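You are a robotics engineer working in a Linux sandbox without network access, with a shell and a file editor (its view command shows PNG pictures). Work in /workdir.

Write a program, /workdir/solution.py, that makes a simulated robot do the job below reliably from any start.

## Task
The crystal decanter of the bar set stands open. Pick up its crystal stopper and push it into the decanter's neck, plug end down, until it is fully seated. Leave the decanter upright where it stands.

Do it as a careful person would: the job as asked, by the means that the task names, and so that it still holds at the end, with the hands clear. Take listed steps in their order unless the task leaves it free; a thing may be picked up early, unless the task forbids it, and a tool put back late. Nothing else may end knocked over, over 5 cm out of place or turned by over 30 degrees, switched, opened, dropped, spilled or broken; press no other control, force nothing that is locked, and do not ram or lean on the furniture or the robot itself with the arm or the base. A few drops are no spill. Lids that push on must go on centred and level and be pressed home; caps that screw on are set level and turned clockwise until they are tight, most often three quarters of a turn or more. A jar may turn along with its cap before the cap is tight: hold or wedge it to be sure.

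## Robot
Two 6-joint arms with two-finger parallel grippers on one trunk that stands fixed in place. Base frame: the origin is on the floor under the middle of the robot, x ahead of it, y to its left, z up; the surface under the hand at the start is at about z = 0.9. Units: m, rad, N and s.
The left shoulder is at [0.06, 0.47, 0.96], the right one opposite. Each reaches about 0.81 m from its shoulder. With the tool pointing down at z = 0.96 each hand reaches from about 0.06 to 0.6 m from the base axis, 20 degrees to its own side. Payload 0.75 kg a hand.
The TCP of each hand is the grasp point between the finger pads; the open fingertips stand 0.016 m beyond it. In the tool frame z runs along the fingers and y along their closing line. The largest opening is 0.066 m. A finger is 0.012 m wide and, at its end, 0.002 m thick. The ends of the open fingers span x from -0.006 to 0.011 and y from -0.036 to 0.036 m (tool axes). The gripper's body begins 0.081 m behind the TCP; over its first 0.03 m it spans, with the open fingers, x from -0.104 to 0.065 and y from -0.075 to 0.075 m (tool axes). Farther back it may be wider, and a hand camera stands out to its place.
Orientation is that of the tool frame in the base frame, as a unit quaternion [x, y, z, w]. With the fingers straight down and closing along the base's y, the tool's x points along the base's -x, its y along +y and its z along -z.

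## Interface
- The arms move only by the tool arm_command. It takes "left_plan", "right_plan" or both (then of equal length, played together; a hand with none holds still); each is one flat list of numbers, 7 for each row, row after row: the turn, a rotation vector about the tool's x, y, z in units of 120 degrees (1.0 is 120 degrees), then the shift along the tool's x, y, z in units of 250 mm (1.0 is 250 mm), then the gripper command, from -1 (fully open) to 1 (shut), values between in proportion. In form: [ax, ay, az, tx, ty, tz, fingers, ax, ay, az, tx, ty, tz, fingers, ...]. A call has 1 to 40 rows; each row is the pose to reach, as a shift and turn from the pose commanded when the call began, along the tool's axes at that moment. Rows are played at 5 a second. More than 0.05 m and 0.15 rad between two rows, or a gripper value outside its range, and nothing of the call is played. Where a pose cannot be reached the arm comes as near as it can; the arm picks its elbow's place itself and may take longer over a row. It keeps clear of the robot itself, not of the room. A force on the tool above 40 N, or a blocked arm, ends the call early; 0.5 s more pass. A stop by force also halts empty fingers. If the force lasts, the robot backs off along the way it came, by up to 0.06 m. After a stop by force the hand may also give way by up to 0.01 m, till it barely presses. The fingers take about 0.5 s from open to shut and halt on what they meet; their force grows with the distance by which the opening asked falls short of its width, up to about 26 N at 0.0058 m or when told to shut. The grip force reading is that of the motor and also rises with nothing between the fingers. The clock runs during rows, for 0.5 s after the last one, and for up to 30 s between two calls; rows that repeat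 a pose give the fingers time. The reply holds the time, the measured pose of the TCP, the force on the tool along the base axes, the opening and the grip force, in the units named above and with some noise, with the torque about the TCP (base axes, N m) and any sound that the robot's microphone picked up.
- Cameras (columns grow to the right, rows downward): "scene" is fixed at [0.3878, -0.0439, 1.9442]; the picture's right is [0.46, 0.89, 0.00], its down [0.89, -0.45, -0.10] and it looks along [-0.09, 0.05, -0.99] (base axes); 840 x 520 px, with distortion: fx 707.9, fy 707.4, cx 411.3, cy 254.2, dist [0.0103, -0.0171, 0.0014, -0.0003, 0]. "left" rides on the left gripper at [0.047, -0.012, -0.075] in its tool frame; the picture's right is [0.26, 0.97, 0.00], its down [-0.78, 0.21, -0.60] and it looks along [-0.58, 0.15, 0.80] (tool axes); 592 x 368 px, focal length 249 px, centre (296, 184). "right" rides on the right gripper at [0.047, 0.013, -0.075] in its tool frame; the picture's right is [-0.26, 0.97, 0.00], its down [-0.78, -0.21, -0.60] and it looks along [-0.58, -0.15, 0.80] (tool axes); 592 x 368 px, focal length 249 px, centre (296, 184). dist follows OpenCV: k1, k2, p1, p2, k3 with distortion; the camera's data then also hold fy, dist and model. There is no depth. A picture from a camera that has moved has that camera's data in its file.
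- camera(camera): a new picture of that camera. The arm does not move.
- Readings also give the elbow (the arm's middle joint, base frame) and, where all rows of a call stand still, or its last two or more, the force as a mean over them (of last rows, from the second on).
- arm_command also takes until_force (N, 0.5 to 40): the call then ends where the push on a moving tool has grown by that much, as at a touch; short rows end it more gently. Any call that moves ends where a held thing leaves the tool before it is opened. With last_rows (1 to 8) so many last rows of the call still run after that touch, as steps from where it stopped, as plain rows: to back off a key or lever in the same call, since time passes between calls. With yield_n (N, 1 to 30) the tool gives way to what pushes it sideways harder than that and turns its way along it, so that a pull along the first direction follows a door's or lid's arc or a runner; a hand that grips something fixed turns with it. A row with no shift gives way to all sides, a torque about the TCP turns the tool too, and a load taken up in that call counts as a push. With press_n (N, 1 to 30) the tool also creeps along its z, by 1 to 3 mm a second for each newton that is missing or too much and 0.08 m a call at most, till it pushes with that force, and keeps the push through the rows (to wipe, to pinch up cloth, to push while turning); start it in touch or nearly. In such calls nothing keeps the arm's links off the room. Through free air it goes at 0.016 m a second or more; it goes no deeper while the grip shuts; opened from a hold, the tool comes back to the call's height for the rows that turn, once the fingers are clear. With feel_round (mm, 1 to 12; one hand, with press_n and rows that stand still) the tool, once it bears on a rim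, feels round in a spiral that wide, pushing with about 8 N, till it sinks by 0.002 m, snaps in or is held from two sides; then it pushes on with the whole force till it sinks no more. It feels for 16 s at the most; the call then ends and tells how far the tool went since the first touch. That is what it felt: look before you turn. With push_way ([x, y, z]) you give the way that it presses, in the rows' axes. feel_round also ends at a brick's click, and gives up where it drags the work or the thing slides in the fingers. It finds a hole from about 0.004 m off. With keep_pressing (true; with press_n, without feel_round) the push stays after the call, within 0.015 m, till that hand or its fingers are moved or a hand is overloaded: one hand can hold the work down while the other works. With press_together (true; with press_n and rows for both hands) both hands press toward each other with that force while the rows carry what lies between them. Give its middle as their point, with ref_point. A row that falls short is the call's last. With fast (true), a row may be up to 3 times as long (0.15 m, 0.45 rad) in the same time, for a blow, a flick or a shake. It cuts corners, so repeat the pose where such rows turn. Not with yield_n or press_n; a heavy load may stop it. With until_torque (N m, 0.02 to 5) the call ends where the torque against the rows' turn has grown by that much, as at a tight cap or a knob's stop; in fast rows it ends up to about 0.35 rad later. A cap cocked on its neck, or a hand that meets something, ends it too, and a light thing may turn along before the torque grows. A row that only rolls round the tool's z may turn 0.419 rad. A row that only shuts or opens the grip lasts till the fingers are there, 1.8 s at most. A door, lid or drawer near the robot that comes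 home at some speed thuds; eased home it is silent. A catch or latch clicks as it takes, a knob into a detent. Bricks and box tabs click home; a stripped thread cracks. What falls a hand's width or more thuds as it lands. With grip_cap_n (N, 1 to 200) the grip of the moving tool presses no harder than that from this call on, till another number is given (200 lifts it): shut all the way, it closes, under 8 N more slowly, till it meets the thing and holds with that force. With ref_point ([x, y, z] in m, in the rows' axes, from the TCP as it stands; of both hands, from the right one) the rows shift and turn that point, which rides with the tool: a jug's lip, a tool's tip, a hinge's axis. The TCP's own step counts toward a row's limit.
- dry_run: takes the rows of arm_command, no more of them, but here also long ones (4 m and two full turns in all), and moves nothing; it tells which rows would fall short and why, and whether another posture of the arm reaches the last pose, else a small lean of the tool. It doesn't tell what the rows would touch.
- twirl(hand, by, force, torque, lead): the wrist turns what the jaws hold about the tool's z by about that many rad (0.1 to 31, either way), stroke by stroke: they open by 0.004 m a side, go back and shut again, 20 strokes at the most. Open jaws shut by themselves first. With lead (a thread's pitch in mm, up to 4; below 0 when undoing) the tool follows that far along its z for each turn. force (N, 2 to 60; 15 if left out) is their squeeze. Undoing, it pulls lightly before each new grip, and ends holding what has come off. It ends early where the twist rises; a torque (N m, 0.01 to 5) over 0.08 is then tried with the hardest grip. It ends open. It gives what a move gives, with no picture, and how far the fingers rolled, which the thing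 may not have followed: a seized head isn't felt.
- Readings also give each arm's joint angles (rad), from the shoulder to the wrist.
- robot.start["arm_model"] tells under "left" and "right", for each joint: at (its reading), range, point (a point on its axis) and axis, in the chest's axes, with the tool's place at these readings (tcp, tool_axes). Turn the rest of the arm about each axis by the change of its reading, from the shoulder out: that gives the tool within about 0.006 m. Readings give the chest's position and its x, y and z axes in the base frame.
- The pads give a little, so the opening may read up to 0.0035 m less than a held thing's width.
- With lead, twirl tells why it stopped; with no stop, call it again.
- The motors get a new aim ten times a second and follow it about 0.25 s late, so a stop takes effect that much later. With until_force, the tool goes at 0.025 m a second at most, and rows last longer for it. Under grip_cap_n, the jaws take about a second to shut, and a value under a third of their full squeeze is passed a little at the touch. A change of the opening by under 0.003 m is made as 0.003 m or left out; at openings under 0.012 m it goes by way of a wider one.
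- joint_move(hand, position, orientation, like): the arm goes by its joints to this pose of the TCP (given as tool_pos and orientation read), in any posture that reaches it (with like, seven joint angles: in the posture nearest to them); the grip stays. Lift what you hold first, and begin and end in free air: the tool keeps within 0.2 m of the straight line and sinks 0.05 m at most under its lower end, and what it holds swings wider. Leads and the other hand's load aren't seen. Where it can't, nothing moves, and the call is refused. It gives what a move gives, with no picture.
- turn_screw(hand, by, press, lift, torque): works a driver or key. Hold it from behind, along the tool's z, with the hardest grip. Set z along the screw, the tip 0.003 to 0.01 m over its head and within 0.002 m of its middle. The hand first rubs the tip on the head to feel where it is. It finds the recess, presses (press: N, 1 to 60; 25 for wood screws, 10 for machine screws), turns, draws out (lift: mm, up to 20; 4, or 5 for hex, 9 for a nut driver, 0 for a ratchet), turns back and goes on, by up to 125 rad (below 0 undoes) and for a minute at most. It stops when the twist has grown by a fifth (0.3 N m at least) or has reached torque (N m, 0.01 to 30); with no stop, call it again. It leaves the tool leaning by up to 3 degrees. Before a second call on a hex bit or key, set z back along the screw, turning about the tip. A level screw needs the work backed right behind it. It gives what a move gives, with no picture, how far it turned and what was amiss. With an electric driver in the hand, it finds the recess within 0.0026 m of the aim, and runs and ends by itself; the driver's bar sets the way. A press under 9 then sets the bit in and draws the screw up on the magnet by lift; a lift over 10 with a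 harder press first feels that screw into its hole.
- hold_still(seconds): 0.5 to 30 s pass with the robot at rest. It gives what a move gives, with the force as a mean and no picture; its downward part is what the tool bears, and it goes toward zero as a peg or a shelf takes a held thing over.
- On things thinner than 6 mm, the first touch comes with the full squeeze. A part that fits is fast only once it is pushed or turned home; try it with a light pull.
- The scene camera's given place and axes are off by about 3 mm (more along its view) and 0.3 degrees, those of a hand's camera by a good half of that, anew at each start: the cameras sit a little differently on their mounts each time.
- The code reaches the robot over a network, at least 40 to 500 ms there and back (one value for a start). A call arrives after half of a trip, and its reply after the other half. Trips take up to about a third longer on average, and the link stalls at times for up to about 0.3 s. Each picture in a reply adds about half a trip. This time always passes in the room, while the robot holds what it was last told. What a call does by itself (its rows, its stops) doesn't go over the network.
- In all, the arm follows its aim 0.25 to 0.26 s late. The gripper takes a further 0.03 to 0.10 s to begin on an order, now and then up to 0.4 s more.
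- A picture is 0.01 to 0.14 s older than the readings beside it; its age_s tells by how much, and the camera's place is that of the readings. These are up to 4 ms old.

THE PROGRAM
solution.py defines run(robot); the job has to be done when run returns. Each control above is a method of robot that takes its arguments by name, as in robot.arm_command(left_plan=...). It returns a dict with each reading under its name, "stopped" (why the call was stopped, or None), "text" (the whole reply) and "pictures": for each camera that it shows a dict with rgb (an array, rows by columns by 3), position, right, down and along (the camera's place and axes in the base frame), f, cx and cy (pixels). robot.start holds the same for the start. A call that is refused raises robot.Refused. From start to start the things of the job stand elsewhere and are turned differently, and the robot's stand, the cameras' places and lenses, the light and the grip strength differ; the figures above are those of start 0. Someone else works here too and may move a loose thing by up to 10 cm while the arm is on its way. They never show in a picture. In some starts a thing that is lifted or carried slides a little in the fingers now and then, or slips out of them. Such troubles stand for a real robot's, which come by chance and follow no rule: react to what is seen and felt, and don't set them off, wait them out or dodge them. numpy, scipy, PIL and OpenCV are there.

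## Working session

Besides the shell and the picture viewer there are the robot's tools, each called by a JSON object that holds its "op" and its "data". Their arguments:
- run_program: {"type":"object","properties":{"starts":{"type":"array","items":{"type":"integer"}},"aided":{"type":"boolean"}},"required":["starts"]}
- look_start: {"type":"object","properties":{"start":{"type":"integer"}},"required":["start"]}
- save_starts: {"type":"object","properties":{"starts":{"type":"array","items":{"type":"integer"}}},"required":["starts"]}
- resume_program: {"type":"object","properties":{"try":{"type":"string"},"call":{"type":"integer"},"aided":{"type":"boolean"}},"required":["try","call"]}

Start 0 reads:
clock: 0.0
left_tool_pos: [0.3009, 0.4703, 1.1929]
left_orientation: [0.001, 1.0, 0.0, -0.004]
left_wrist_force: [0.3, 0.3, 0.3]
left_ft_torque: [0.0, 0.09, 0.0]
left_width: 0.066
left_grasp_force: 0.1
left_joint angles: [-0.002, -0.29, 0.0, 1.419, 0.002, 2.021, -0.003]
left_elbow: [0.0309, 0.4699, 1.2642]
right_tool_pos: [0.3008, -0.1879, 1.1955]
right_orientation: [-0.001, 1.0, -0.004, -0.003]
right_wrist_force: [1.3, 0.8, -0.3]
right_ft_torque: [-0.02, 0.01, 0.03]
right_width: 0.066
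right_grasp_force: 0.0
right_joint angles: [0.866, 0.185, 0.0, 0.857, 0.0, 2.11, 0.862]
right_elbow: [0.134, -0.383, 1.244]
chest position: [-0.0001, -0.0, 0.96]
chest axes: [[1.0, -0.0002, 0.0], [0.0002, 1.0, 0.0], [0.0, 0.0, 1.0]]
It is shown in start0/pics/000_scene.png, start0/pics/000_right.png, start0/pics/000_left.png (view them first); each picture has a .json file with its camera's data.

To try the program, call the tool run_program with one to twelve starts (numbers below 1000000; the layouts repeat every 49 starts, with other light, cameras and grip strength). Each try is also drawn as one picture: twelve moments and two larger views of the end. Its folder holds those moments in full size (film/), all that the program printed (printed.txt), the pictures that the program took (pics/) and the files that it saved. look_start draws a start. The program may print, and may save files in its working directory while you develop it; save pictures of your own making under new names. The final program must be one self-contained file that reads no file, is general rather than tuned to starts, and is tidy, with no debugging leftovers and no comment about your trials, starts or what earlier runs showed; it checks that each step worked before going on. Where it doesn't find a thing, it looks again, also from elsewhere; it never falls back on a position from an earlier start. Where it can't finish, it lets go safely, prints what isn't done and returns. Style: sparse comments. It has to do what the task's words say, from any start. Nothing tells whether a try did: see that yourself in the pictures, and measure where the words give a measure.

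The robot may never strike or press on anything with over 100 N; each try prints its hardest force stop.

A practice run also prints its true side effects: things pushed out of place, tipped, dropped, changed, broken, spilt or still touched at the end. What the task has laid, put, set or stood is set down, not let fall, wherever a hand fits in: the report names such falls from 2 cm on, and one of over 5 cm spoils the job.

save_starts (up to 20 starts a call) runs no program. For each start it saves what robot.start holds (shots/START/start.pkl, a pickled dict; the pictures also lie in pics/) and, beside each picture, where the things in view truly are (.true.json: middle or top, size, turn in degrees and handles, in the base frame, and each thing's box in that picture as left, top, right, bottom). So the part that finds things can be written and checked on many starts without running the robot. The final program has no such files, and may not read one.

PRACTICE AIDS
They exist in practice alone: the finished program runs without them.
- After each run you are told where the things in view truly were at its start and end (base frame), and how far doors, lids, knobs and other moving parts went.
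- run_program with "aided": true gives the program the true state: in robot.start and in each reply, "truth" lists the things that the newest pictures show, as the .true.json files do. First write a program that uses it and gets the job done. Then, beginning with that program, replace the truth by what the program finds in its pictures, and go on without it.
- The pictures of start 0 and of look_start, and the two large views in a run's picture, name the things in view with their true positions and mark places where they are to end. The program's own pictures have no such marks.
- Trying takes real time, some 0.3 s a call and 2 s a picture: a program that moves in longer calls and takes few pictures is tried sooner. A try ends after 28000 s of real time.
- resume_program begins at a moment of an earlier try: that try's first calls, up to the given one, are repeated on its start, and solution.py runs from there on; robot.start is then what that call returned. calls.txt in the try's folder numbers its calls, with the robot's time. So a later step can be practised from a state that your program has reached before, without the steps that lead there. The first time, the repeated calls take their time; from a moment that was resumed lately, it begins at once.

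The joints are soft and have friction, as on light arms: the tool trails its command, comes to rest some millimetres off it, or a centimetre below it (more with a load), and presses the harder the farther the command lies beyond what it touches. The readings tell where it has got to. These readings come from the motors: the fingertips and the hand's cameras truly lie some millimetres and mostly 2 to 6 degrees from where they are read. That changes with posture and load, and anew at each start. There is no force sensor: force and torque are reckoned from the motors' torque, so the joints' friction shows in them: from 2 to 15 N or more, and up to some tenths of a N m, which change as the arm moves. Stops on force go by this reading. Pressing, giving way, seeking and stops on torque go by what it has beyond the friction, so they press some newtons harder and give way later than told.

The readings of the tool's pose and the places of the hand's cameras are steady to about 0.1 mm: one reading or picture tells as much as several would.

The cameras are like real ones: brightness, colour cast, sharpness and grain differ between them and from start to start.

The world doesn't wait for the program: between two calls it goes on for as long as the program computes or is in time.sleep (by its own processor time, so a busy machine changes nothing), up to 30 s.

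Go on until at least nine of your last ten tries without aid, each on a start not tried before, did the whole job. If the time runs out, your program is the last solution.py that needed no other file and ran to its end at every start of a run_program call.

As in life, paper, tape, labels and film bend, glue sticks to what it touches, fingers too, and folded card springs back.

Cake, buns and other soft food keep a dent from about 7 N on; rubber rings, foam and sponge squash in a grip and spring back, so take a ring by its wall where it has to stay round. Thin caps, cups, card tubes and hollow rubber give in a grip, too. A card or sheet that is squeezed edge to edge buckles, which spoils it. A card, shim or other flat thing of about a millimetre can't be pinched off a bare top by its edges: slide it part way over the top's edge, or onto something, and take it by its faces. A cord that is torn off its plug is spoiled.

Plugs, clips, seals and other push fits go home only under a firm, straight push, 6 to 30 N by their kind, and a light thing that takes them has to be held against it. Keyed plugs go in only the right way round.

```bash
cd /workdir; ls -laR . | head -50; cat start0/pics/*.json; nproc; free -g; python3 -c "import numpy, scipy, cv2, PIL; print(numpy.__version__, scipy.__version__, cv2.__version__, PIL.__version__)"; python3 --version
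```

```text
.:
total 16
drwxr-xr-x  4 agent agent 4096 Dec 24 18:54 .
drwxr-xr-x 22 root  root  4096 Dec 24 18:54 ..
drwxr-xr-x  2 agent agent 4096 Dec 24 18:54 pics
drwxr-xr-x  3 agent agent 4096 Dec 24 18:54 start0

./pics:
total 8
drwxr-xr-x 2 agent agent 4096 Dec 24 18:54 .
drwxr-xr-x 4 agent agent 4096 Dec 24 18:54 ..

./start0:
total 12
drwxr-xr-x 3 agent agent 4096 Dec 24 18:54 .
drwxr-xr-x 4 agent agent 4096 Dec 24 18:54 ..
drwxr-xr-x 2 agent agent 4096 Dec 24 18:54 pics

./start0/pics:
total 1232
drwxr-xr-x 2 agent agent   4096 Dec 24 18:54 .
drwxr-xr-x 3 agent agent   4096 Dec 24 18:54 ..
-rw-r--r-- 1 agent agent    194 Jan  1  1970 000_left.json
-rw-r--r-- 1 agent agent 356983 Jan  1  1970 000_left.png
-rw-r--r-- 1 agent agent    198 Jan  1  1970 000_right.json
-rw-r--r-- 1 agent agent 294168 Jan  1  1970 000_right.png
-rw-r--r-- 1 agent agent    276 Jan  1  1970 000_scene.json
-rw-r--r-- 1 agent agent 585726 Jan  1  1970 000_scene.png
{"position": [0.2549, 0.458, 1.268], "right": [-0.2542, 0.9671, -0.0001], "down": [0.7805, 0.2052, 0.5906], "along": [0.5712, 0.15, -0.807], "f": 248.7, "cx": 296.0, "cy": 184.0, "age_s": 0.045}{"position": [0.2523, -0.1736, 1.2712], "right": [0.255, 0.9669, -0.0108], "down": [0.7793, -0.1988, 0.5943], "along": [0.5725, -0.16, -0.8042], "f": 248.7, "cx": 296.0, "cy": 184.0, "age_s": 0.027}{"position": [0.3878, -0.0439, 1.9442], "right": [0.4564, 0.8898, 0.0], "down": [0.8853, -0.4541, -0.1001], "along": [-0.0891, 0.0457, -0.995], "f": 707.9, "cx": 411.3, "cy": 254.2, "fy": 707.4, "dist": [0.0103, -0.0171, 0.0014, -0.0003, 0], "model": "radial", "age_s": 0.028}2
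               total        used        free      shared  buff/cache   available
Mem:               3           0           3           0           0           3
Swap:              0           0           0
2.3.5 1.16.1 4.12.0 12.3.0
Python 3.13.15
```

View /workdir/start0/pics/000_scene.png

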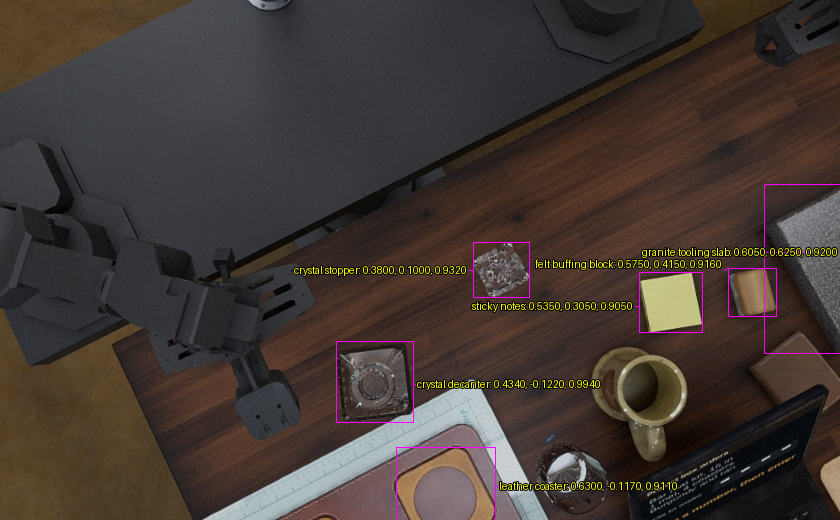

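View /workdir/start0/pics/000_right.png

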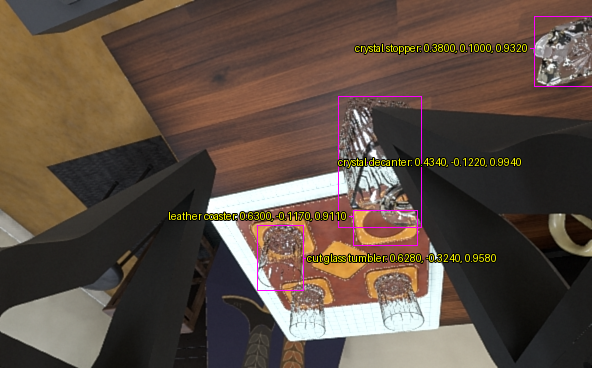

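View /workdir/start0/pics/000_left.png

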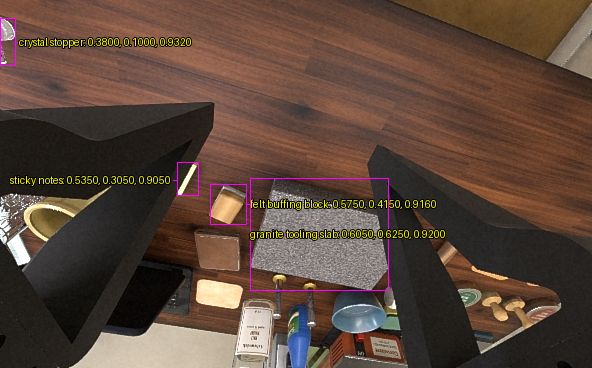

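{"op": "save_starts", "data": {"starts": [0,1,2,3,4,5,6,7,8,9,10,11,12,13,14,15,16,17,18,19]}}

```text
shots/0: start.pkl, pics/000_scene.true.json, pics/000_right.true.json, pics/000_left.true.json
shots/1: start.pkl, pics/000_scene.true.json, pics/000_right.true.json, pics/000_left.true.json
shots/2: start.pkl, pics/000_scene.true.json, pics/000_right.true.json, pics/000_left.true.json
shots/3: start.pkl, pics/000_scene.true.json, pics/000_right.true.json, pics/000_left.true.json
shots/4: start.pkl, pics/000_scene.true.json, pics/000_right.true.json, pics/000_left.true.json
shots/5: start.pkl, pics/000_scene.true.json, pics/000_right.true.json, pics/000_left.true.json
shots/6: start.pkl, pics/000_scene.true.json, pics/000_right.true.json, pics/000_left.true.json
shots/7: start.pkl, pics/000_scene.true.json, pics/000_right.true.json, pics/000_left.true.json
shots/8: start.pkl, pics/000_scene.true.json, pics/000_right.true.json, pics/000_left.true.json
shots/9: start.pkl, pics/000_scene.true.json, pics/000_right.true.json, pics/000_left.true.json
shots/10: start.pkl, pics/000_scene.true.json, pics/000_right.true.json, pics/000_left.true.json
shots/11: start.pkl, pics/000_scene.true.json, pics/000_right.true.json, pics/000_left.true.json
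shots/12: start.pkl, pics/000_scene.true.json, pics/000_right.true.json, pics/000_left.true.json
shots/13: start.pkl, pics/000_scene.true.json, pics/000_right.true.json, pics/000_left.true.json
shots/14: start.pkl, pics/000_scene.true.json, pics/000_right.true.json, pics/000_left.true.json
shots/15: start.pkl, pics/000_scene.true.json, pics/000_right.true.json, pics/000_left.true.json
shots/16: start.pkl, pics/000_scene.true.json, pics/000_right.true.json, pics/000_left.true.json
shots/17: start.pkl, pics/000_scene.true.json, pics/000_right.true.json, pics/000_left.true.json
shots/18: start.pkl, pics/000_scene.true.json, pics/000_right.true.json, pics/000_left.true.json
shots/19: start.pkl, pics/000_scene.true.json, pics/000_right.true.json, pics/000_left.true.json
```

{"op": "look_start", "data": {"start": 1}}

```text
clock: 0.0
left_tool_pos: [0.301, 0.4699, 1.1581]
left_orientation: [-0.001, 1.0, 0.001, -0.003]
left_wrist_force: [-0.3, 0.6, 0.1]
left_ft_torque: [0.01, 0.03, -0.01]
left_width: 0.0659
left_grasp_force: 0.1
left_joint angles: [0.002, -0.337, 0.0, 1.585, -0.002, 1.899, 0.002]
left_elbow: [0.0169, 0.4699, 1.2631]
right_tool_pos: [0.3007, -0.4704, 1.1581]
right_orientation: [-0.001, 1.0, -0.001, -0.004]
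right_wrist_force: [1.0, -0.5, -0.4]
right_ft_torque: [-0.03, 0.01, 0.02]
right_width: 0.0659
right_grasp_force: 0.1
right_joint angles: [0.0, -0.335, 0.0, 1.583, -0.002, 1.901, -0.003]
right_elbow: [0.0182, -0.4699, 1.2631]
chest position: [0.0001, 0.0001, 0.96]
chest axes: [[1.0, 0.0, 0.0], [0.0, 1.0, 0.0], [0.0, 0.0, 1.0]]
pictures: runs/002_start1/pics/000_scene.png, runs/002_start1/pics/000_right.png, runs/002_start1/pics/000_left.png
```

```bash
cd /workdir; cat shots/0/pics/000_scene.true.json; echo; cat shots/0/pics/000_right.true.json; echo; python3 -c "
import pickle
d=pickle.load(open('shots/0/start.pkl','rb'))
for k,v in d.items():
    if k=='pictures':
        for c,p in v.items(): print(c,{a:(b if a!='rgb' else b.shape) for a,b in p.items()})
    else: print(k,':',v)
"
```

```text
{"time_s": 0.0, "things": [{"name": "crystal decanter", "centre": [0.434, -0.122, 0.994], "size": [0.088, 0.088, 0.189], "yaw": 69.0, "tilt": 0, "foot_top_z": [0.9, 1.089], "box": [336, 341, 413, 422]}, {"name": "felt buffing block", "centre": [0.575, 0.415, 0.916], "size": [0.062, 0.044, 0.032], "yaw": -15.0, "tilt": 0, "foot_top_z": [0.9, 0.932], "box": [728, 268, 776, 316]}, {"name": "crystal stopper", "centre": [0.38, 0.1, 0.932], "size": [0.061, 0.061, 0.064], "yaw": -90.0, "tilt": 0, "foot_top_z": [0.9, 0.963], "box": [473, 242, 529, 297]}, {"name": "sticky notes", "centre": [0.535, 0.305, 0.905], "size": [0.076, 0.076, 0.01], "yaw": -108.0, "tilt": 0, "foot_top_z": [0.9, 0.91], "box": [639, 272, 702, 332]}, {"name": "cut glass tumbler", "centre": [0.628, -0.324, 0.958], "size": [0.082, 0.08, 0.094], "yaw": -69.0, "tilt": 0, "foot_top_z": [0.911, 1.005]}, {"name": "granite tooling slab", "centre": [0.605, 0.625, 0.92], "size": [0.28, 0.21, 0.04], "yaw": -90.0, "tilt": 0, "foot_top_z":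 [0.9, 0.94], "box": [764, 184, 845, 353]}, {"name": "leather coaster", "centre": [0.63, -0.117, 0.911], "size": [0.114, 0.114, 0.006], "yaw": -90.0, "tilt": 0, "foot_top_z": [0.908, 0.914], "box": [396, 447, 495, 523]}]}
{"time_s": 0.0, "things": [{"name": "crystal decanter", "centre": [0.434, -0.122, 0.994], "size": [0.088, 0.088, 0.189], "yaw": 69.0, "tilt": 0, "foot_top_z": [0.9, 1.089], "box": [338, 96, 421, 227]}, {"name": "felt buffing block", "centre": [0.575, 0.415, 0.916], "size": [0.062, 0.044, 0.032], "yaw": -15.0, "tilt": 0, "foot_top_z": [0.9, 0.932]}, {"name": "crystal stopper", "centre": [0.38, 0.1, 0.932], "size": [0.061, 0.061, 0.064], "yaw": -90.0, "tilt": 0, "foot_top_z": [0.9, 0.963], "box": [534, 16, 592, 86]}, {"name": "sticky notes", "centre": [0.535, 0.305, 0.905], "size": [0.076, 0.076, 0.01], "yaw": -108.0, "tilt": 0, "foot_top_z": [0.9, 0.91]}, {"name": "cut glass tumbler", "centre": [0.628, -0.324, 0.958], "size": [0.082, 0.08, 0.094], "yaw": -69.0, "tilt": 0, "foot_top_z": [0.911, 1.005], "box": [257, 225, 303, 290]}, {"name": "granite tooling slab", "centre": [0.605, 0.625, 0.92], "size": [0.28, 0.21, 0.04], "yaw": -90.0, "tilt": 0, "foot_top_z": [0.9, 0.94]}, {"name": "leather coaster", "centre": [0.63, -0.117, 0.911], "size": [0.114, 0.114, 0.006], "yaw": -90.0, "tilt": 0, "foot_top_z": [0.908, 0.914], "box": [353, 210, 417, 245]}]}
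stopped : None
text : clock: 0.0
left_tool_pos: [0.3009, 0.4703, 1.1929]
left_orientation: [0.001, 1.0, 0.0, -0.004]
left_wrist_force: [0.3, 0.3, 0.3]
left_ft_torque: [0.0, 0.09, 0.0]
left_width: 0.066
left_grasp_force: 0.1
left_joint angles: [-0.002, -0.29, 0.0, 1.419, 0.002, 2.021, -0.003]
left_elbow: [0.0309, 0.4699, 1.2642]
right_tool_pos: [0.3008, -0.1879, 1.1955]
right_orientation: [-0.001, 1.0, -0.004, -0.003]
right_wrist_force: [1.3, 0.8, -0.3]
right_ft_torque: [-0.02, 0.01, 0.03]
right_width: 0.066
right_grasp_force: 0.0
right_joint angles: [0.866, 0.185, 0.0, 0.857, 0.0, 2.11, 0.862]
right_elbow: [0.134, -0.383, 1.244]
chest position: [-0.0001, -0.0, 0.96]
chest axes: [[1.0, -0.0002, 0.0], [0.0002, 1.0, 0.0], [0.0, 0.0, 1.0]]
clock : 0.0
left_tool_pos : [0.3009, 0.4703, 1.1929]
left_orientation : [0.001, 1.0, 0.0, -0.004]
left_wrist_force : [0.3, 0.3, 0.3]
left_ft_torque : [0.0, 0.09, 0.0]
left_width : 0.066
left_grasp_force : 0.1
left_joint angles : [-0.002, -0.29, 0.0, 1.419, 0.002, 2.021, -0.003]
left_elbow : [0.0309, 0.4699, 1.2642]
right_tool_pos : [0.3008, -0.1879, 1.1955]
right_orientation : [-0.001, 1.0, -0.004, -0.003]
right_wrist_force : [1.3, 0.8, -0.3]
right_ft_torque : [-0.02, 0.01, 0.03]
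right_width : 0.066
right_grasp_force : 0.0
right_joint angles : [0.866, 0.185, 0.0, 0.857, 0.0, 2.11, 0.862]
right_elbow : [0.134, -0.383, 1.244]
chest position : [-0.0001, -0.0, 0.96]
chest axes : [[1.0, -0.0002, 0.0], [0.0002, 1.0, 0.0], [0.0, 0.0, 1.0]]
scene {'position': array([ 0.3878, -0.0439,  1.9442]), 'right': array([0.4564, 0.8898, 0.    ]), 'down': array([ 0.8853, -0.4541, -0.1001]), 'along': array([-0.0891,  0.0457, -0.995 ]), 'f': 707.9, 'cx': 411.3, 'cy': 254.2, 'fy': 707.4, 'dist': array([ 0.0103, -0.0171,  0.0014, -0.0003,  0.    ]), 'model': 'radial', 'age_s': 0.028, 'rgb': (520, 840, 3)}
right {'position': array([ 0.2523, -0.1736,  1.2712]), 'right': array([ 0.255 ,  0.9669, -0.0108]), 'down': array([ 0.7793, -0.1988,  0.5943]), 'along': array([ 0.5725, -0.16  , -0.8042]), 'f': 248.7, 'cx': 296.0, 'cy': 184.0, 'age_s': 0.027, 'rgb': (368, 592, 3)}
left {'position': array([0.2549, 0.458 , 1.268 ]), 'right': array([-2.542e-01,  9.671e-01, -1.000e-04]), 'down': array([0.7805, 0.2052, 0.5906]), 'along': array([ 0.5712,  0.15  , -0.807 ]), 'f': 248.7, 'cx': 296.0, 'cy': 184.0, 'age_s': 0.045, 'rgb': (368, 592, 3)}
arm_model : {'left': {'at': [-0.00157, -0.29042, 0.0, 1.41948, 0.00087, 2.02092, -0.00349], 'range': [[-3.05433, 3.05433], [-1.81514, 1.22173], [0.0, 0.0], [0.03491, 3.10669], [-3.05433, 3.05433], [-1.8326, 2.19911], [-3.05433, 3.05433]], 'point': [[0.06, 0.47, -0.048], [0.06, 0.47, 0.0], [0.06, 0.47, 0.0], [0.0312, 0.47, 0.3045], [0.212, 0.4702, 0.39], [0.3024, 0.4704, 0.4328], [0.3015, 0.4703, 0.328]], 'axis': [[0.0, 0.0, -1.0], [-0.0016, 1.0, 0.0], [0.0, 0.0, 0.0], [-0.0016, 1.0, 0.0], [-0.904, -0.0014, -0.4275], [-0.0012, 1.0, -0.0008], [0.0083, 0.0009, 1.0]], 'slides': [False, False, False, False, False, False, False], 'tcp': [0.3008, 0.4702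, 0.233], 'tool_axes': [[-1.0, 0.0016, 0.0075], [0.0016, 1.0, -0.0009], [-0.0075, -0.0009, -1.0]]}, 'right': {'at': [0.86499, 0.18553, 0.0, 0.85678, -0.0007, 2.10993, 0.86254], 'range': [[-3.05433, 3.05433], [-1.81514, 1.22173], [0.0, 0.0], [0.03491, 3.10669], [-3.05433, 3.05433], [-1.8326, 2.19911], [-3.05433, 3.05433]], 'point': [[0.06, -0.47, -0.0481], [0.06, -0.47, 0.0], [0.06, -0.47, 0.0], [0.1339, -0.3833, 0.2839], [0.2459, -0.2519, 0.3847], [0.3019, -0.1862, 0.4351], [0.3013, -0.1871, 0.3304]], 'axis': [[0.0, 0.0, 1.0], [-0.7611, 0.6487, 0.0], [0.0, 0.0, 0.0], [-0.7611, 0.6487, 0.0], [0.5602, 0.6573, 0.5041], [-0.7608, 0.649, -0.0007], [-0.0065, -0.0086, -0.9999]], 'slides': [False, False, False, False, False, False, False], 'tcp': [0.3007, -0.1879, 0.2354], 'tool_axes': [[-1.0, -0.0011, 0.0057], [-0.0012, 1.0, -0.0086], [-0.0057, -0.0086, -0.9999]]}}
```

{"op": "save_starts", "data": {"starts": [20,21,22,23,24,25,26,27,28,29,30,31,32,33,34,35,36,37,38,39]}}

```text
shots/20: start.pkl, pics/000_scene.true.json, pics/000_right.true.json, pics/000_left.true.json
shots/21: start.pkl, pics/000_scene.true.json, pics/000_right.true.json, pics/000_left.true.json
shots/22: start.pkl, pics/000_scene.true.json, pics/000_right.true.json, pics/000_left.true.json
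shots/23: start.pkl, pics/000_scene.true.json, pics/000_right.true.json, pics/000_left.true.json
shots/24: start.pkl, pics/000_scene.true.json, pics/000_right.true.json, pics/000_left.true.json
shots/25: start.pkl, pics/000_scene.true.json, pics/000_right.true.json, pics/000_left.true.json
shots/26: start.pkl, pics/000_scene.true.json, pics/000_right.true.json, pics/000_left.true.json
shots/27: start.pkl, pics/000_scene.true.json, pics/000_right.true.json, pics/000_left.true.json
shots/28: start.pkl, pics/000_scene.true.json, pics/000_right.true.json, pics/000_left.true.json
shots/29: start.pkl, pics/000_scene.true.json, pics/000_right.true.json, pics/000_left.true.json
shots/30: start.pkl, pics/000_scene.true.json, pics/000_right.true.json, pics/000_left.true.json
shots/31: start.pkl, pics/000_scene.true.json, pics/000_right.true.json, pics/000_left.true.json
shots/32: start.pkl, pics/000_scene.true.json, pics/000_right.true.json, pics/000_left.true.json
shots/33: start.pkl, pics/000_scene.true.json, pics/000_right.true.json, pics/000_left.true.json
shots/34: start.pkl, pics/000_scene.true.json, pics/000_right.true.json, pics/000_left.true.json
shots/35: start.pkl, pics/000_scene.true.json, pics/000_right.true.json, pics/000_left.true.json
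shots/36: start.pkl, pics/000_scene.true.json, pics/000_right.true.json, pics/000_left.true.json
shots/37: start.pkl, pics/000_scene.true.json, pics/000_right.true.json, pics/000_left.true.json
shots/38: start.pkl, pics/000_scene.true.json, pics/000_right.true.json, pics/000_left.true.json
shots/39: start.pkl, pics/000_scene.true.json, pics/000_right.true.json, pics/000_left.true.json
```

```bash
cd /workdir; python3 -c "
import pickle,json
for s in range(40):
    d=pickle.load(open(f'shots/{s}/start.pkl','rb'))
    t=json.load(open(f'shots/{s}/pics/000_scene.true.json'))['things']
    o={x['name']:x for x in t}
    a=o.get('crystal decanter');b=o.get('crystal stopper')
    f=lambda x: None if x is None else (x['centre'],x['size'],x['yaw'],x['tilt'],x['foot_top_z'])
    print(s,f(a),f(b))
    print('     ',d['left_tool_pos'],d['right_tool_pos'],d['scene']['position'],d['scene']['along'],d['scene']['f'],d['scene']['rgb'].shape,d['left']['f'], d['chest position'])
"
python3 -c "
from PIL import Image
import pickle
for k in range(0,40,12):
    W=Image.new('RGB',(3*630,4*390))
    for i,s in enumerate(range(k,min(k+12,40))):
        d=pickle.load(open(f'shots/{s}/start.pkl','rb'))
        W.paste(Image.fromarray(d['scene']['rgb']).resize((630,390),Image.LANCZOS),((i%3)*630,(i//3)*390))
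    W.save(f'pics/sheet{k}.jpg',quality=90)
"
```

```text
0 ([0.434, -0.122, 0.994], [0.088, 0.088, 0.189], 69.0, 0, [0.9, 1.089]) ([0.38, 0.1, 0.932], [0.061, 0.061, 0.064], -90.0, 0, [0.9, 0.963])Traceback (most recent call last):
  File "<string>", line 10, in <module>
    print('     ',d['left_tool_pos'],d['right_tool_pos'],d['scene']['position'],d['scene']['along'],d['scene']['f'],d['scene']['rgb'].shape,d['left']['f'], d['chest position'])
                                                         ~^^^^^^^^^
KeyError: 'scene'
Traceback (most recent call last):
  File "<string>", line 8, in <module>
    W.paste(Image.fromarray(d['scene']['rgb']).resize((630,390),Image.LANCZOS),((i%3)*630,(i//3)*390))
                            ~^^^^^^^^^
KeyError: 'scene'
```

View /workdir/pics/sheet0.jpg

```text
The path /workdir/pics/sheet0.jpg does not exist. Please provide a valid path.
```

```bash
cd /workdir; python3 -c "
import pickle,json
for s in range(40):
    d=pickle.load(open(f'shots/{s}/start.pkl','rb'))
    t=json.load(open(f'shots/{s}/pics/000_scene.true.json'))['things']
    o={x['name']:x for x in t}
    a=o.get('crystal decanter');b=o.get('crystal stopper')
    f=lambda x: None if x is None else (x['centre'],x['size'],x['yaw'],x['tilt'],x['foot_top_z'])
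    print(s,f(a),f(b))
    p=d['pictures']
    print('     ',d['left_tool_pos'],d['right_tool_pos'],p['scene']['position'],p['scene']['along'],p['scene']['f'],p['scene']['rgb'].shape,p['left']['f'])
"
python3 -c "
from PIL import Image
import pickle
for k in range(0,40,12):
    W=Image.new('RGB',(3*630,4*390))
    for i,s in enumerate(range(k,min(k+12,40))):
        d=pickle.load(open(f'shots/{s}/start.pkl','rb'))
        W.paste(Image.fromarray(d['pictures']['scene']['rgb']).resize((630,390),Image.LANCZOS),((i%3)*630,(i//3)*390))
    W.save(f'pics/sheet{k}.jpg',quality=90)
"
```

```text
0 ([0.434, -0.122, 0.994], [0.088, 0.088, 0.189], 69.0, 0, [0.9, 1.089]) ([0.38, 0.1, 0.932], [0.061, 0.061, 0.064], -90.0, 0, [0.9, 0.963])
      [0.3009, 0.4703, 1.1929] [0.3008, -0.1879, 1.1955] [ 0.3878 -0.0439  1.9442] [-0.0891  0.0457 -0.995 ] 707.9 (520, 840, 3) 248.7
1 ([0.37, -0.059, 0.994], [0.088, 0.088, 0.189], 14.0, 0, [0.9, 1.089]) ([0.43, 0.15, 0.932], [0.061, 0.061, 0.064], -90.0, 0, [0.9, 0.963])
      [0.301, 0.4699, 1.1581] [0.3007, -0.4704, 1.1581] [ 0.5415 -0.7571  1.6008] [-0.2871  0.7594 -0.5839] 707.9 (520, 840, 3) 248.7
2 ([0.48, -0.137, 0.994], [0.088, 0.088, 0.189], -29.0, 0, [0.9, 1.089]) ([0.48, 0.2, 0.932], [0.061, 0.061, 0.064], -90.0, 0, [0.9, 0.963])
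      [0.3012, 0.4702, 1.1942] [0.2592, -0.1307, 1.1959] [ 0.4029 -0.1681  1.9134] [-0.0164  0.2185 -0.9757] 707.9 (520, 840, 3) 248.7
3 ([0.503, 0.041, 0.994], [0.088, 0.088, 0.189], 45.0, 0, [0.9, 1.089]) ([0.48, 0.2, 0.932], [0.061, 0.061, 0.064], -90.0, 0, [0.9, 0.963])
      [0.2826, 0.2136, 1.196] [0.3004, -0.4706, 1.1584] [0.5683 0.0395 1.9532] [-0.2399 -0.1281 -0.9623] 707.9 (520, 840, 3) 248.7
4 ([0.324, -0.061, 0.994], [0.088, 0.088, 0.189], -90.0, 0, [0.9, 1.089]) ([0.38, 0.15, 0.932], [0.061, 0.061, 0.064], -90.0, 0, [0.9, 0.963])
      [0.3004, 0.4697, 1.1583] [0.3005, -0.4702, 1.1583] [ 1.3508 -1.1019  1.7235] [-0.6721  0.6496 -0.3554] 707.9 (520, 840, 3) 248.7
5 ([0.302, -0.056, 0.994], [0.088, 0.088, 0.189], 144.0, 0, [0.9, 1.089]) ([0.38, 0.2, 0.932], [0.061, 0.061, 0.064], -90.0, 0, [0.9, 0.963])
      [0.3003, 0.4705, 1.1585] [0.3006, -0.4698, 1.1584] [ 0.4052 -0.1079  2.0512] [-0.1649  0.1492 -0.975 ] 707.9 (520, 840, 3) 248.7
6 ([0.331, -0.024, 0.994], [0.088, 0.088, 0.189], -173.0, 0, [0.9, 1.089]) ([0.38, 0.15, 0.932], [0.061, 0.061, 0.064], -90.0, 0, [0.9, 0.963])
      [0.2584, 0.1333, 1.1955] [0.3004, -0.4705, 1.1585] [0.3848 0.0816 1.9423] [-0.2034 -0.0754 -0.9762] 707.9 (520, 840, 3) 248.7
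7 ([0.409, -0.085, 0.994], [0.088, 0.088, 0.189], -173.0, 0, [0.9, 1.089]) ([0.38, 0.2, 0.932], [0.061, 0.061, 0.064], -90.0, 0, [0.9, 0.963])
      [0.2534, 0.1425, 1.196] [0.2624, -0.1235, 1.1944] [0.2655 1.0862 1.3276] [ 0.0018 -0.9817 -0.1902] 707.9 (520, 840, 3) 248.7
8 ([0.468, 0.046, 0.994], [0.088, 0.088, 0.189], -91.0, 0, [0.9, 1.089]) ([0.43, 0.15, 0.932], [0.061, 0.061, 0.064], -90.0, 0, [0.9, 0.963])
      [0.2848, 0.2115, 1.1959] [0.3003, -0.4698, 1.1587] [ 0.3802 -0.0096  1.941 ] [-0.0544  0.0729 -0.9959] 707.9 (520, 840, 3) 248.7
9 ([0.399, 0.011, 0.994], [0.088, 0.088, 0.189], 180.0, 0, [0.9, 1.089]) ([0.43, 0.1, 0.932], [0.061, 0.061, 0.064], -90.0, 0, [0.9, 0.963])
      [0.253, 0.1426, 1.1952] [0.3006, -0.47, 1.1583] [0.3134 0.019  1.9306] [-0.0474  0.0243 -0.9986] 707.9 (520, 840, 3) 248.7
10 ([0.378, -0.076, 0.994], [0.088, 0.088, 0.189], 175.0, 0, [0.9, 1.089]) ([0.43, 0.1, 0.932], [0.061, 0.061, 0.064], -90.0, 0, [0.9, 0.963])
      [0.3005, 0.4705, 1.1584] [0.3002, -0.4704, 1.1584] [ 0.5115 -0.07    2.036 ] [-0.238   0.0921 -0.9669] 707.9 (520, 840, 3) 248.7
11 ([0.446, -0.086, 0.994], [0.088, 0.088, 0.189], 24.0, 0, [0.9, 1.089]) ([0.48, 0.2, 0.932], [0.061, 0.061, 0.064], -90.0, 0, [0.9, 0.963])
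      [0.3001, 0.4696, 1.1577] [0.3003, -0.4698, 1.1585] [ 0.4376 -0.2256  2.0418] [-0.1002  0.2507 -0.9629] 707.9 (520, 840, 3) 248.7
12 ([0.422, -0.058, 0.994], [0.088, 0.088, 0.189], 88.0, 0, [0.9, 1.089]) ([0.43, 0.15, 0.932], [0.061, 0.061, 0.064], -90.0, 0, [0.9, 0.963])
      [0.2574, 0.1349, 1.1956] [0.2628, -0.1235, 1.1947] [0.4863 0.0297 1.8368] [-0.2783 -0.0193 -0.9603] 707.9 (520, 840, 3) 248.7
13 ([0.456, -0.017, 0.994], [0.088, 0.088, 0.189], -88.0, 0, [0.9, 1.089]) ([0.43, 0.15, 0.932], [0.061, 0.061, 0.064], -90.0, 0, [0.9, 0.963])
      [0.2597, 0.1292, 1.196] [0.3003, -0.4699, 1.1581] [ 0.3984 -0.096   1.9703] [-0.08    0.1454 -0.9861] 707.9 (520, 840, 3) 248.7
14 ([0.383, -0.056, 0.994], [0.088, 0.088, 0.189], -68.0, 0, [0.9, 1.089]) ([0.38, 0.1, 0.932], [0.061, 0.061, 0.064], -90.0, 0, [0.9, 0.963])
      [0.2577, 0.135, 1.195] [0.2608, -0.1279, 1.1953] [ 0.386  -0.116   1.8156] [-0.1499  0.1476 -0.9776] 707.9 (520, 840, 3) 248.7
15 ([0.344, -0.033, 0.994], [0.088, 0.088, 0.189], 69.0, 0, [0.9, 1.089]) ([0.43, 0.1, 0.932], [0.061, 0.061, 0.064], -90.0, 0, [0.9, 0.963])
      [0.2672, 0.1163, 1.1952] [0.2628, -0.1234, 1.1945] [0.3554 0.0047 1.8657] [-0.1577  0.0339 -0.9869] 707.9 (520, 840, 3) 248.7
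16 ([0.458, -0.137, 0.994], [0.088, 0.088, 0.189], 8.0, 0, [0.9, 1.089]) ([0.43, 0.15, 0.932], [0.061, 0.061, 0.064], -90.0, 0, [0.9, 0.963])
      [0.3003, 0.4704, 1.1955] [0.3022, -0.1855, 1.196] [ 0.5123 -0.1033  1.9165] [-0.2014  0.1115 -0.9731] 707.9 (520, 840, 3) 248.7
17 ([0.317, 0.031, 0.994], [0.088, 0.088, 0.189], -128.0, 0, [0.9, 1.089]) ([0.38, 0.15, 0.932], [0.061, 0.061, 0.064], -90.0, 0, [0.9, 0.963])
      [0.2956, 0.1956, 1.1961] [0.3005, -0.4701, 1.1583] [0.3996 0.0735 1.9303] [-0.2339 -0.0592 -0.9705] 707.9 (520, 840, 3) 248.7
18 ([0.39, -0.028, 0.994], [0.088, 0.088, 0.189], -159.0, 0, [0.9, 1.089]) ([0.43, 0.2, 0.932], [0.061, 0.061, 0.064], -90.0, 0, [0.9, 0.963])
      [0.2992, 0.1901, 1.196] [0.3006, -0.4705, 1.1586] [0.3415 0.0113 1.9943] [-0.0307  0.0535 -0.9981] 707.9 (520, 840, 3) 248.7
19 ([0.377, -0.092, 0.994], [0.088, 0.088, 0.189], -83.0, 0, [0.9, 1.089]) ([0.43, 0.2, 0.932], [0.061, 0.061, 0.064], -90.0, 0, [0.9, 0.963])
      [0.3006, 0.4703, 1.1576] [0.3007, -0.4702, 1.158] [ 0.4324 -0.1657  2.0399] [-0.1456  0.1974 -0.9695] 707.9 (520, 840, 3) 248.7
20 ([0.312, -0.052, 0.994], [0.088, 0.088, 0.189], -100.0, 0, [0.9, 1.089]) ([0.38, 0.1, 0.932], [0.061, 0.061, 0.064], -90.0, 0, [0.9, 0.963])
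      [0.2591, 0.1302, 1.1955] [0.3003, -0.4699, 1.1582] [0.8749 0.1989 1.4714] [-0.7666 -0.4138 -0.491 ] 661.9 (520, 840, 3) 248.7
21 ([0.446, -0.105, 0.994], [0.088, 0.088, 0.189], 105.0, 0, [0.9, 1.089]) ([0.38, 0.2, 0.932], [0.061, 0.061, 0.064], -90.0, 0, [0.9, 0.963])
      [0.3002, 0.4701, 1.1579] [0.3005, -0.4705, 1.158] [ 0.3416 -0.0764  2.0656] [-0.0503  0.1012 -0.9936] 707.9 (520, 840, 3) 248.7
22 ([0.372, -0.121, 0.994], [0.088, 0.088, 0.189], -169.0, 0, [0.9, 1.089]) ([0.43, 0.15, 0.932], [0.061, 0.061, 0.064], -90.0, 0, [0.9, 0.963])
      [0.3011, 0.4702, 1.1918] [0.255, -0.1382, 1.1952] [ 0.4105 -0.0267  1.9276] [-0.1533  0.0678 -0.9858] 707.9 (520, 840, 3) 248.7
23 ([0.472, -0.02, 0.994], [0.088, 0.088, 0.189], 15.0, 0, [0.9, 1.089]) ([0.43, 0.15, 0.932], [0.061, 0.061, 0.064], -90.0, 0, [0.9, 0.963])
      [0.2593, 0.1308, 1.1953] [0.3007, -0.4701, 1.1582] [ 0.4768 -0.0059  1.9473] [-0.1131  0.0399 -0.9928] 707.9 (520, 840, 3) 248.7
24 ([0.446, -0.082, 0.994], [0.088, 0.088, 0.189], -115.0, 0, [0.9, 1.089]) ([0.48, 0.2, 0.932], [0.061, 0.061, 0.064], -90.0, 0, [0.9, 0.963])
      [0.3005, 0.4696, 1.1581] [0.3006, -0.47, 1.158] [ 0.3207 -0.1577  2.0621] [ 0.0499  0.2294 -0.972 ] 707.9 (520, 840, 3) 248.7
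25 ([0.492, -0.063, 0.994], [0.088, 0.088, 0.189], 159.0, 0, [0.9, 1.089]) None
      [0.3006, 0.4698, 1.1579] [0.3003, -0.47, 1.1585] [0.4985 0.0301 2.0759] [-0.1347 -0.0169 -0.9907] 707.9 (520, 840, 3) 248.7
26 ([0.401, -0.005, 0.994], [0.088, 0.088, 0.189], -142.0, 0, [0.9, 1.089]) ([0.43, 0.1, 0.932], [0.061, 0.061, 0.064], -90.0, 0, [0.9, 0.963])
      [0.2999, 0.4705, 1.1579] [0.3003, -0.4696, 1.1586] [0.4082 0.097  2.059 ] [-0.1125 -0.1067 -0.9879] 707.9 (520, 840, 3) 248.7
27 ([0.422, -0.143, 0.994], [0.088, 0.088, 0.189], -43.0, 0, [0.9, 1.089]) ([0.48, 0.15, 0.932], [0.061, 0.061, 0.064], -90.0, 0, [0.9, 0.963])
      [0.3011, 0.4703, 1.1926] [0.299, -0.191, 1.1952] [ 0.3547 -0.1132  1.9382] [-0.0449  0.1198 -0.9918] 707.9 (520, 840, 3) 248.7
28 ([0.456, -0.03, 0.994], [0.088, 0.088, 0.189], 134.0, 0, [0.9, 1.089]) ([0.43, 0.15, 0.932], [0.061, 0.061, 0.064], -90.0, 0, [0.9, 0.963])
      [0.2615, 0.1258, 1.1956] [0.3009, -0.4705, 1.1581] [ 0.577  -0.0644  1.9335] [-0.2629 -0.0824 -0.9613] 707.9 (520, 840, 3) 248.7
29 ([0.436, 0.05, 0.994], [0.088, 0.088, 0.189], 72.0, 0, [0.9, 1.089]) ([0.48, 0.15, 0.932], [0.061, 0.061, 0.064], -90.0, 0, [0.9, 0.963])
      [0.289, 0.2058, 1.1955] [0.3005, -0.47, 1.1579] [0.5226 0.089  1.915 ] [-0.2547 -0.06   -0.9652] 707.9 (520, 840, 3) 248.7
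30 ([0.439, -0.092, 0.994], [0.088, 0.088, 0.189], -42.0, 0, [0.9, 1.089]) ([0.48, 0.2, 0.932], [0.061, 0.061, 0.064], -90.0, 0, [0.9, 0.963])
      [0.3003, 0.4705, 1.158] [0.3008, -0.4694, 1.1583] [0.9912 0.5406 1.5248] [-0.7509 -0.4681 -0.4658] 707.9 (520, 840, 3) 248.7
31 ([0.503, -0.18, 0.994], [0.088, 0.088, 0.189], 8.0, 0, [0.9, 1.089]) ([0.48, 0.1, 0.932], [0.061, 0.061, 0.064], -90.0, 0, [0.9, 0.963])
      [0.3004, 0.4704, 1.1914] [0.297, -0.1933, 1.1957] [ 0.5354 -0.0836  2.3128] [-0.1146  0.0477 -0.9923] 707.9 (520, 840, 3) 248.7
32 ([0.456, -0.205, 0.994], [0.088, 0.088, 0.189], 5.0, 0, [0.9, 1.089]) ([0.43, 0.1, 0.932], [0.061, 0.061, 0.064], -90.0, 0, [0.9, 0.963])
      [0.3007, 0.4703, 1.194] [0.2739, -0.2253, 1.1962] [ 0.6184 -0.1912  2.2776] [-0.2211  0.1235 -0.9674] 707.9 (520, 840, 3) 248.7
33 ([0.349, -0.157, 0.994], [0.088, 0.088, 0.189], -65.0, 0, [0.9, 1.089]) ([0.38, 0.15, 0.932], [0.061, 0.061, 0.064], -90.0, 0, [0.9, 0.963])
      [0.3008, 0.47, 1.1924] [0.3038, -0.1834, 1.1954] [ 0.3812 -0.1232  1.932 ] [-0.1718  0.1616 -0.9718] 707.9 (520, 840, 3) 248.7
34 ([0.38, -0.107, 0.994], [0.088, 0.088, 0.189], 174.0, 0, [0.9, 1.089]) ([0.43, 0.15, 0.932], [0.061, 0.061, 0.064], -90.0, 0, [0.9, 0.963])
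      [0.3007, 0.4704, 1.1582] [0.3006, -0.4702, 1.1585] [0.3489 0.0214 2.0655] [-0.0856 -0.0128 -0.9962] 707.9 (520, 840, 3) 248.7
35 ([0.373, -0.159, 0.994], [0.088, 0.088, 0.189], 156.0, 0, [0.9, 1.089]) ([0.38, 0.15, 0.932], [0.061, 0.061, 0.064], -90.0, 0, [0.9, 0.963])
      [0.3007, 0.4697, 1.194] [0.3027, -0.1848, 1.1956] [0.3231 0.0137 2.324 ] [-0.0653 -0.0097 -0.9978] 707.9 (520, 840, 3) 248.7
36 ([0.317, -0.128, 0.994], [0.088, 0.088, 0.189], -179.0, 0, [0.9, 1.089]) ([0.38, 0.15, 0.932], [0.061, 0.061, 0.064], -90.0, 0, [0.9, 0.963])
      [0.3003, 0.4697, 1.1582] [0.3004, -0.4697, 1.1586] [ 0.2057 -0.1462  2.0654] [ 0.0078  0.1645 -0.9864] 707.9 (520, 840, 3) 248.7
37 ([0.42, -0.002, 0.994], [0.088, 0.088, 0.189], -19.0, 0, [0.9, 1.089]) ([0.48, 0.2, 0.932], [0.061, 0.061, 0.064], -90.0, 0, [0.9, 0.963])
      [0.2527, 0.143, 1.1958] [0.3007, -0.4704, 1.1585] [ 3.3990e-01 -1.5000e-03  2.0031e+00] [ 3.000e-04  2.750e-02 -9.996e-01] 707.9 (520, 840, 3) 248.7
38 ([0.513, -0.08, 0.994], [0.088, 0.088, 0.189], 98.0, 0, [0.9, 1.089]) ([0.48, 0.15, 0.932], [0.061, 0.061, 0.064], -90.0, 0, [0.9, 0.963])
      [0.3006, 0.4704, 1.158] [0.3004, -0.4704, 1.1586] [ 0.5921 -0.0131  2.0562] [-0.2107  0.0059 -0.9775] 664.9 (520, 840, 3) 248.7
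39 ([0.346, 0.053, 0.994], [0.088, 0.088, 0.189], 119.0, 0, [0.9, 1.089]) ([0.43, 0.2, 0.932], [0.061, 0.061, 0.064], -90.0, 0, [0.9, 0.963])
      [0.2908, 0.2028, 1.1958] [0.3002, -0.4704, 1.1585] [2.1890e-01 1.0000e-03 2.0042e+00] [ 0.0805  0.0751 -0.9939] 707.9 (520, 840, 3) 248.7
```

View /workdir/pics/sheet0.jpg

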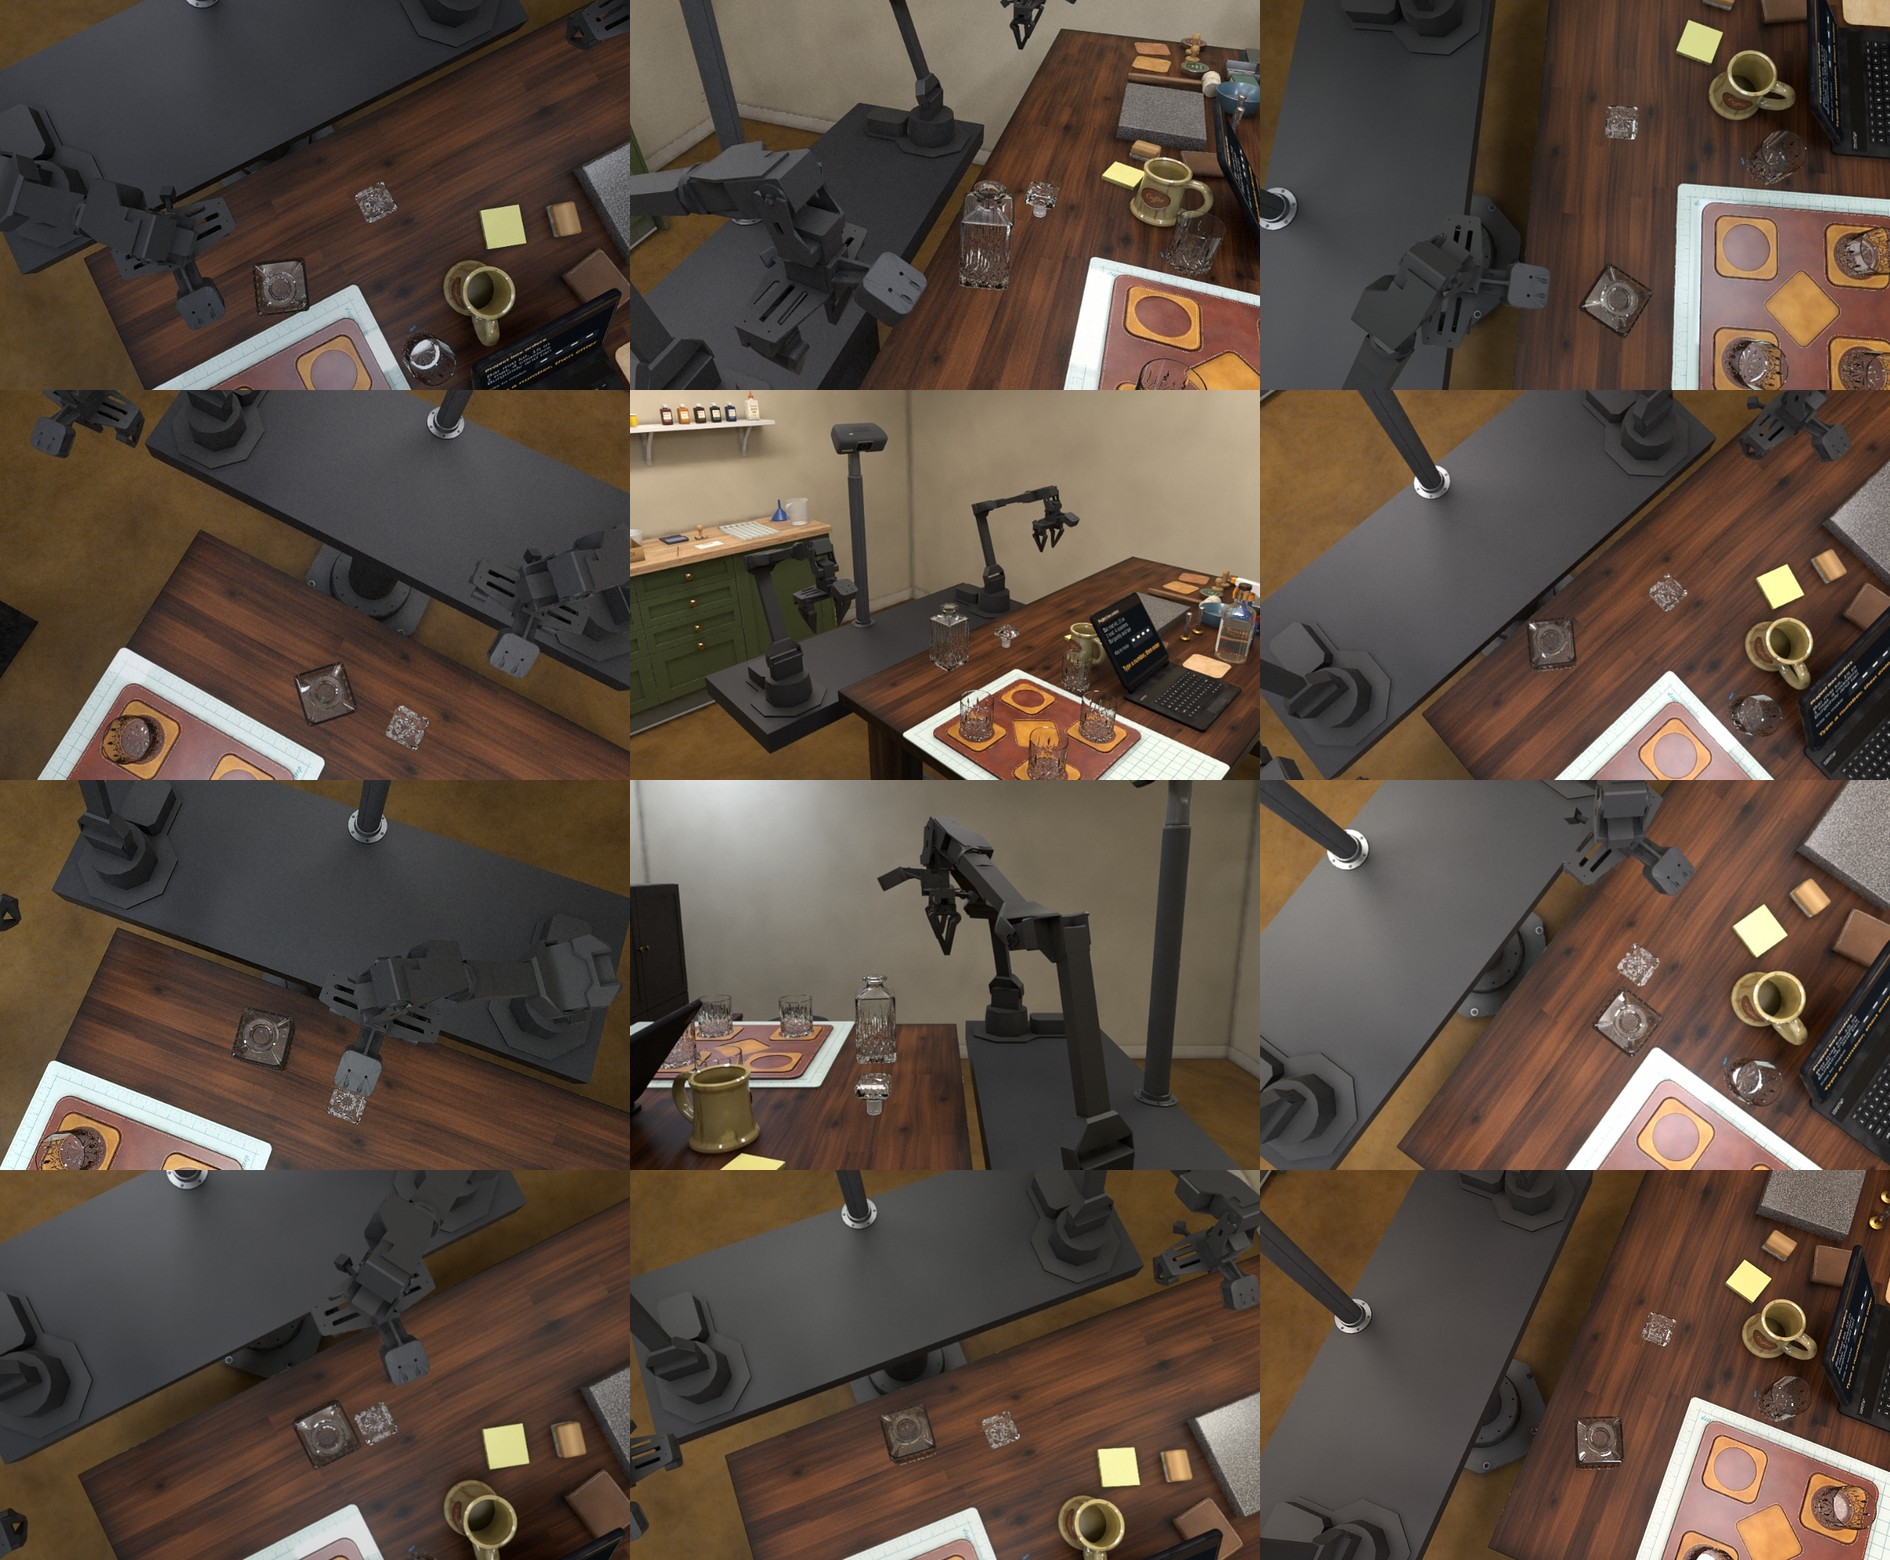

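```bash
cd /workdir; cat > crop.py <<'E'
from PIL import Image
import pickle,json,sys
def crops(starts,name,cam,out,S=380,cols=5,m=1.3):
    ims=[]
    for s in starts:
        d=pickle.load(open(f'shots/{s}/start.pkl','rb'))
        t=json.load(open(f'shots/{s}/pics/000_{cam}.true.json'))['things']
        o={x['name']:x for x in t}
        if name not in o or 'box' not in o[name]: continue
        l,tp,r,b=o[name]['box'];cx,cy=(l+r)/2,(tp+b)/2;h=max(r-l,b-tp)/2*m
        ims.append(Image.fromarray(d['pictures'][cam]['rgb']).crop((int(cx-h),int(cy-h),int(cx+h),int(cy+h))).resize((S,S),Image.BICUBIC))
    W=Image.new('RGB',(cols*S,((len(ims)+cols-1)//cols)*S))
    for i,im in enumerate(ims): W.paste(im,((i%cols)*S,(i//cols)*S))
    W.save(out,quality=92)
if __name__=='__main__':
    crops([1,4,7,20,30,0,2,3,8,12],'crystal stopper','scene','pics/st.jpg')
    crops([1,4,7,20,30,0,2,3,8,12],'crystal decanter','scene','pics/de.jpg')
E
python3 crop.py
```

```text
(no output)
```

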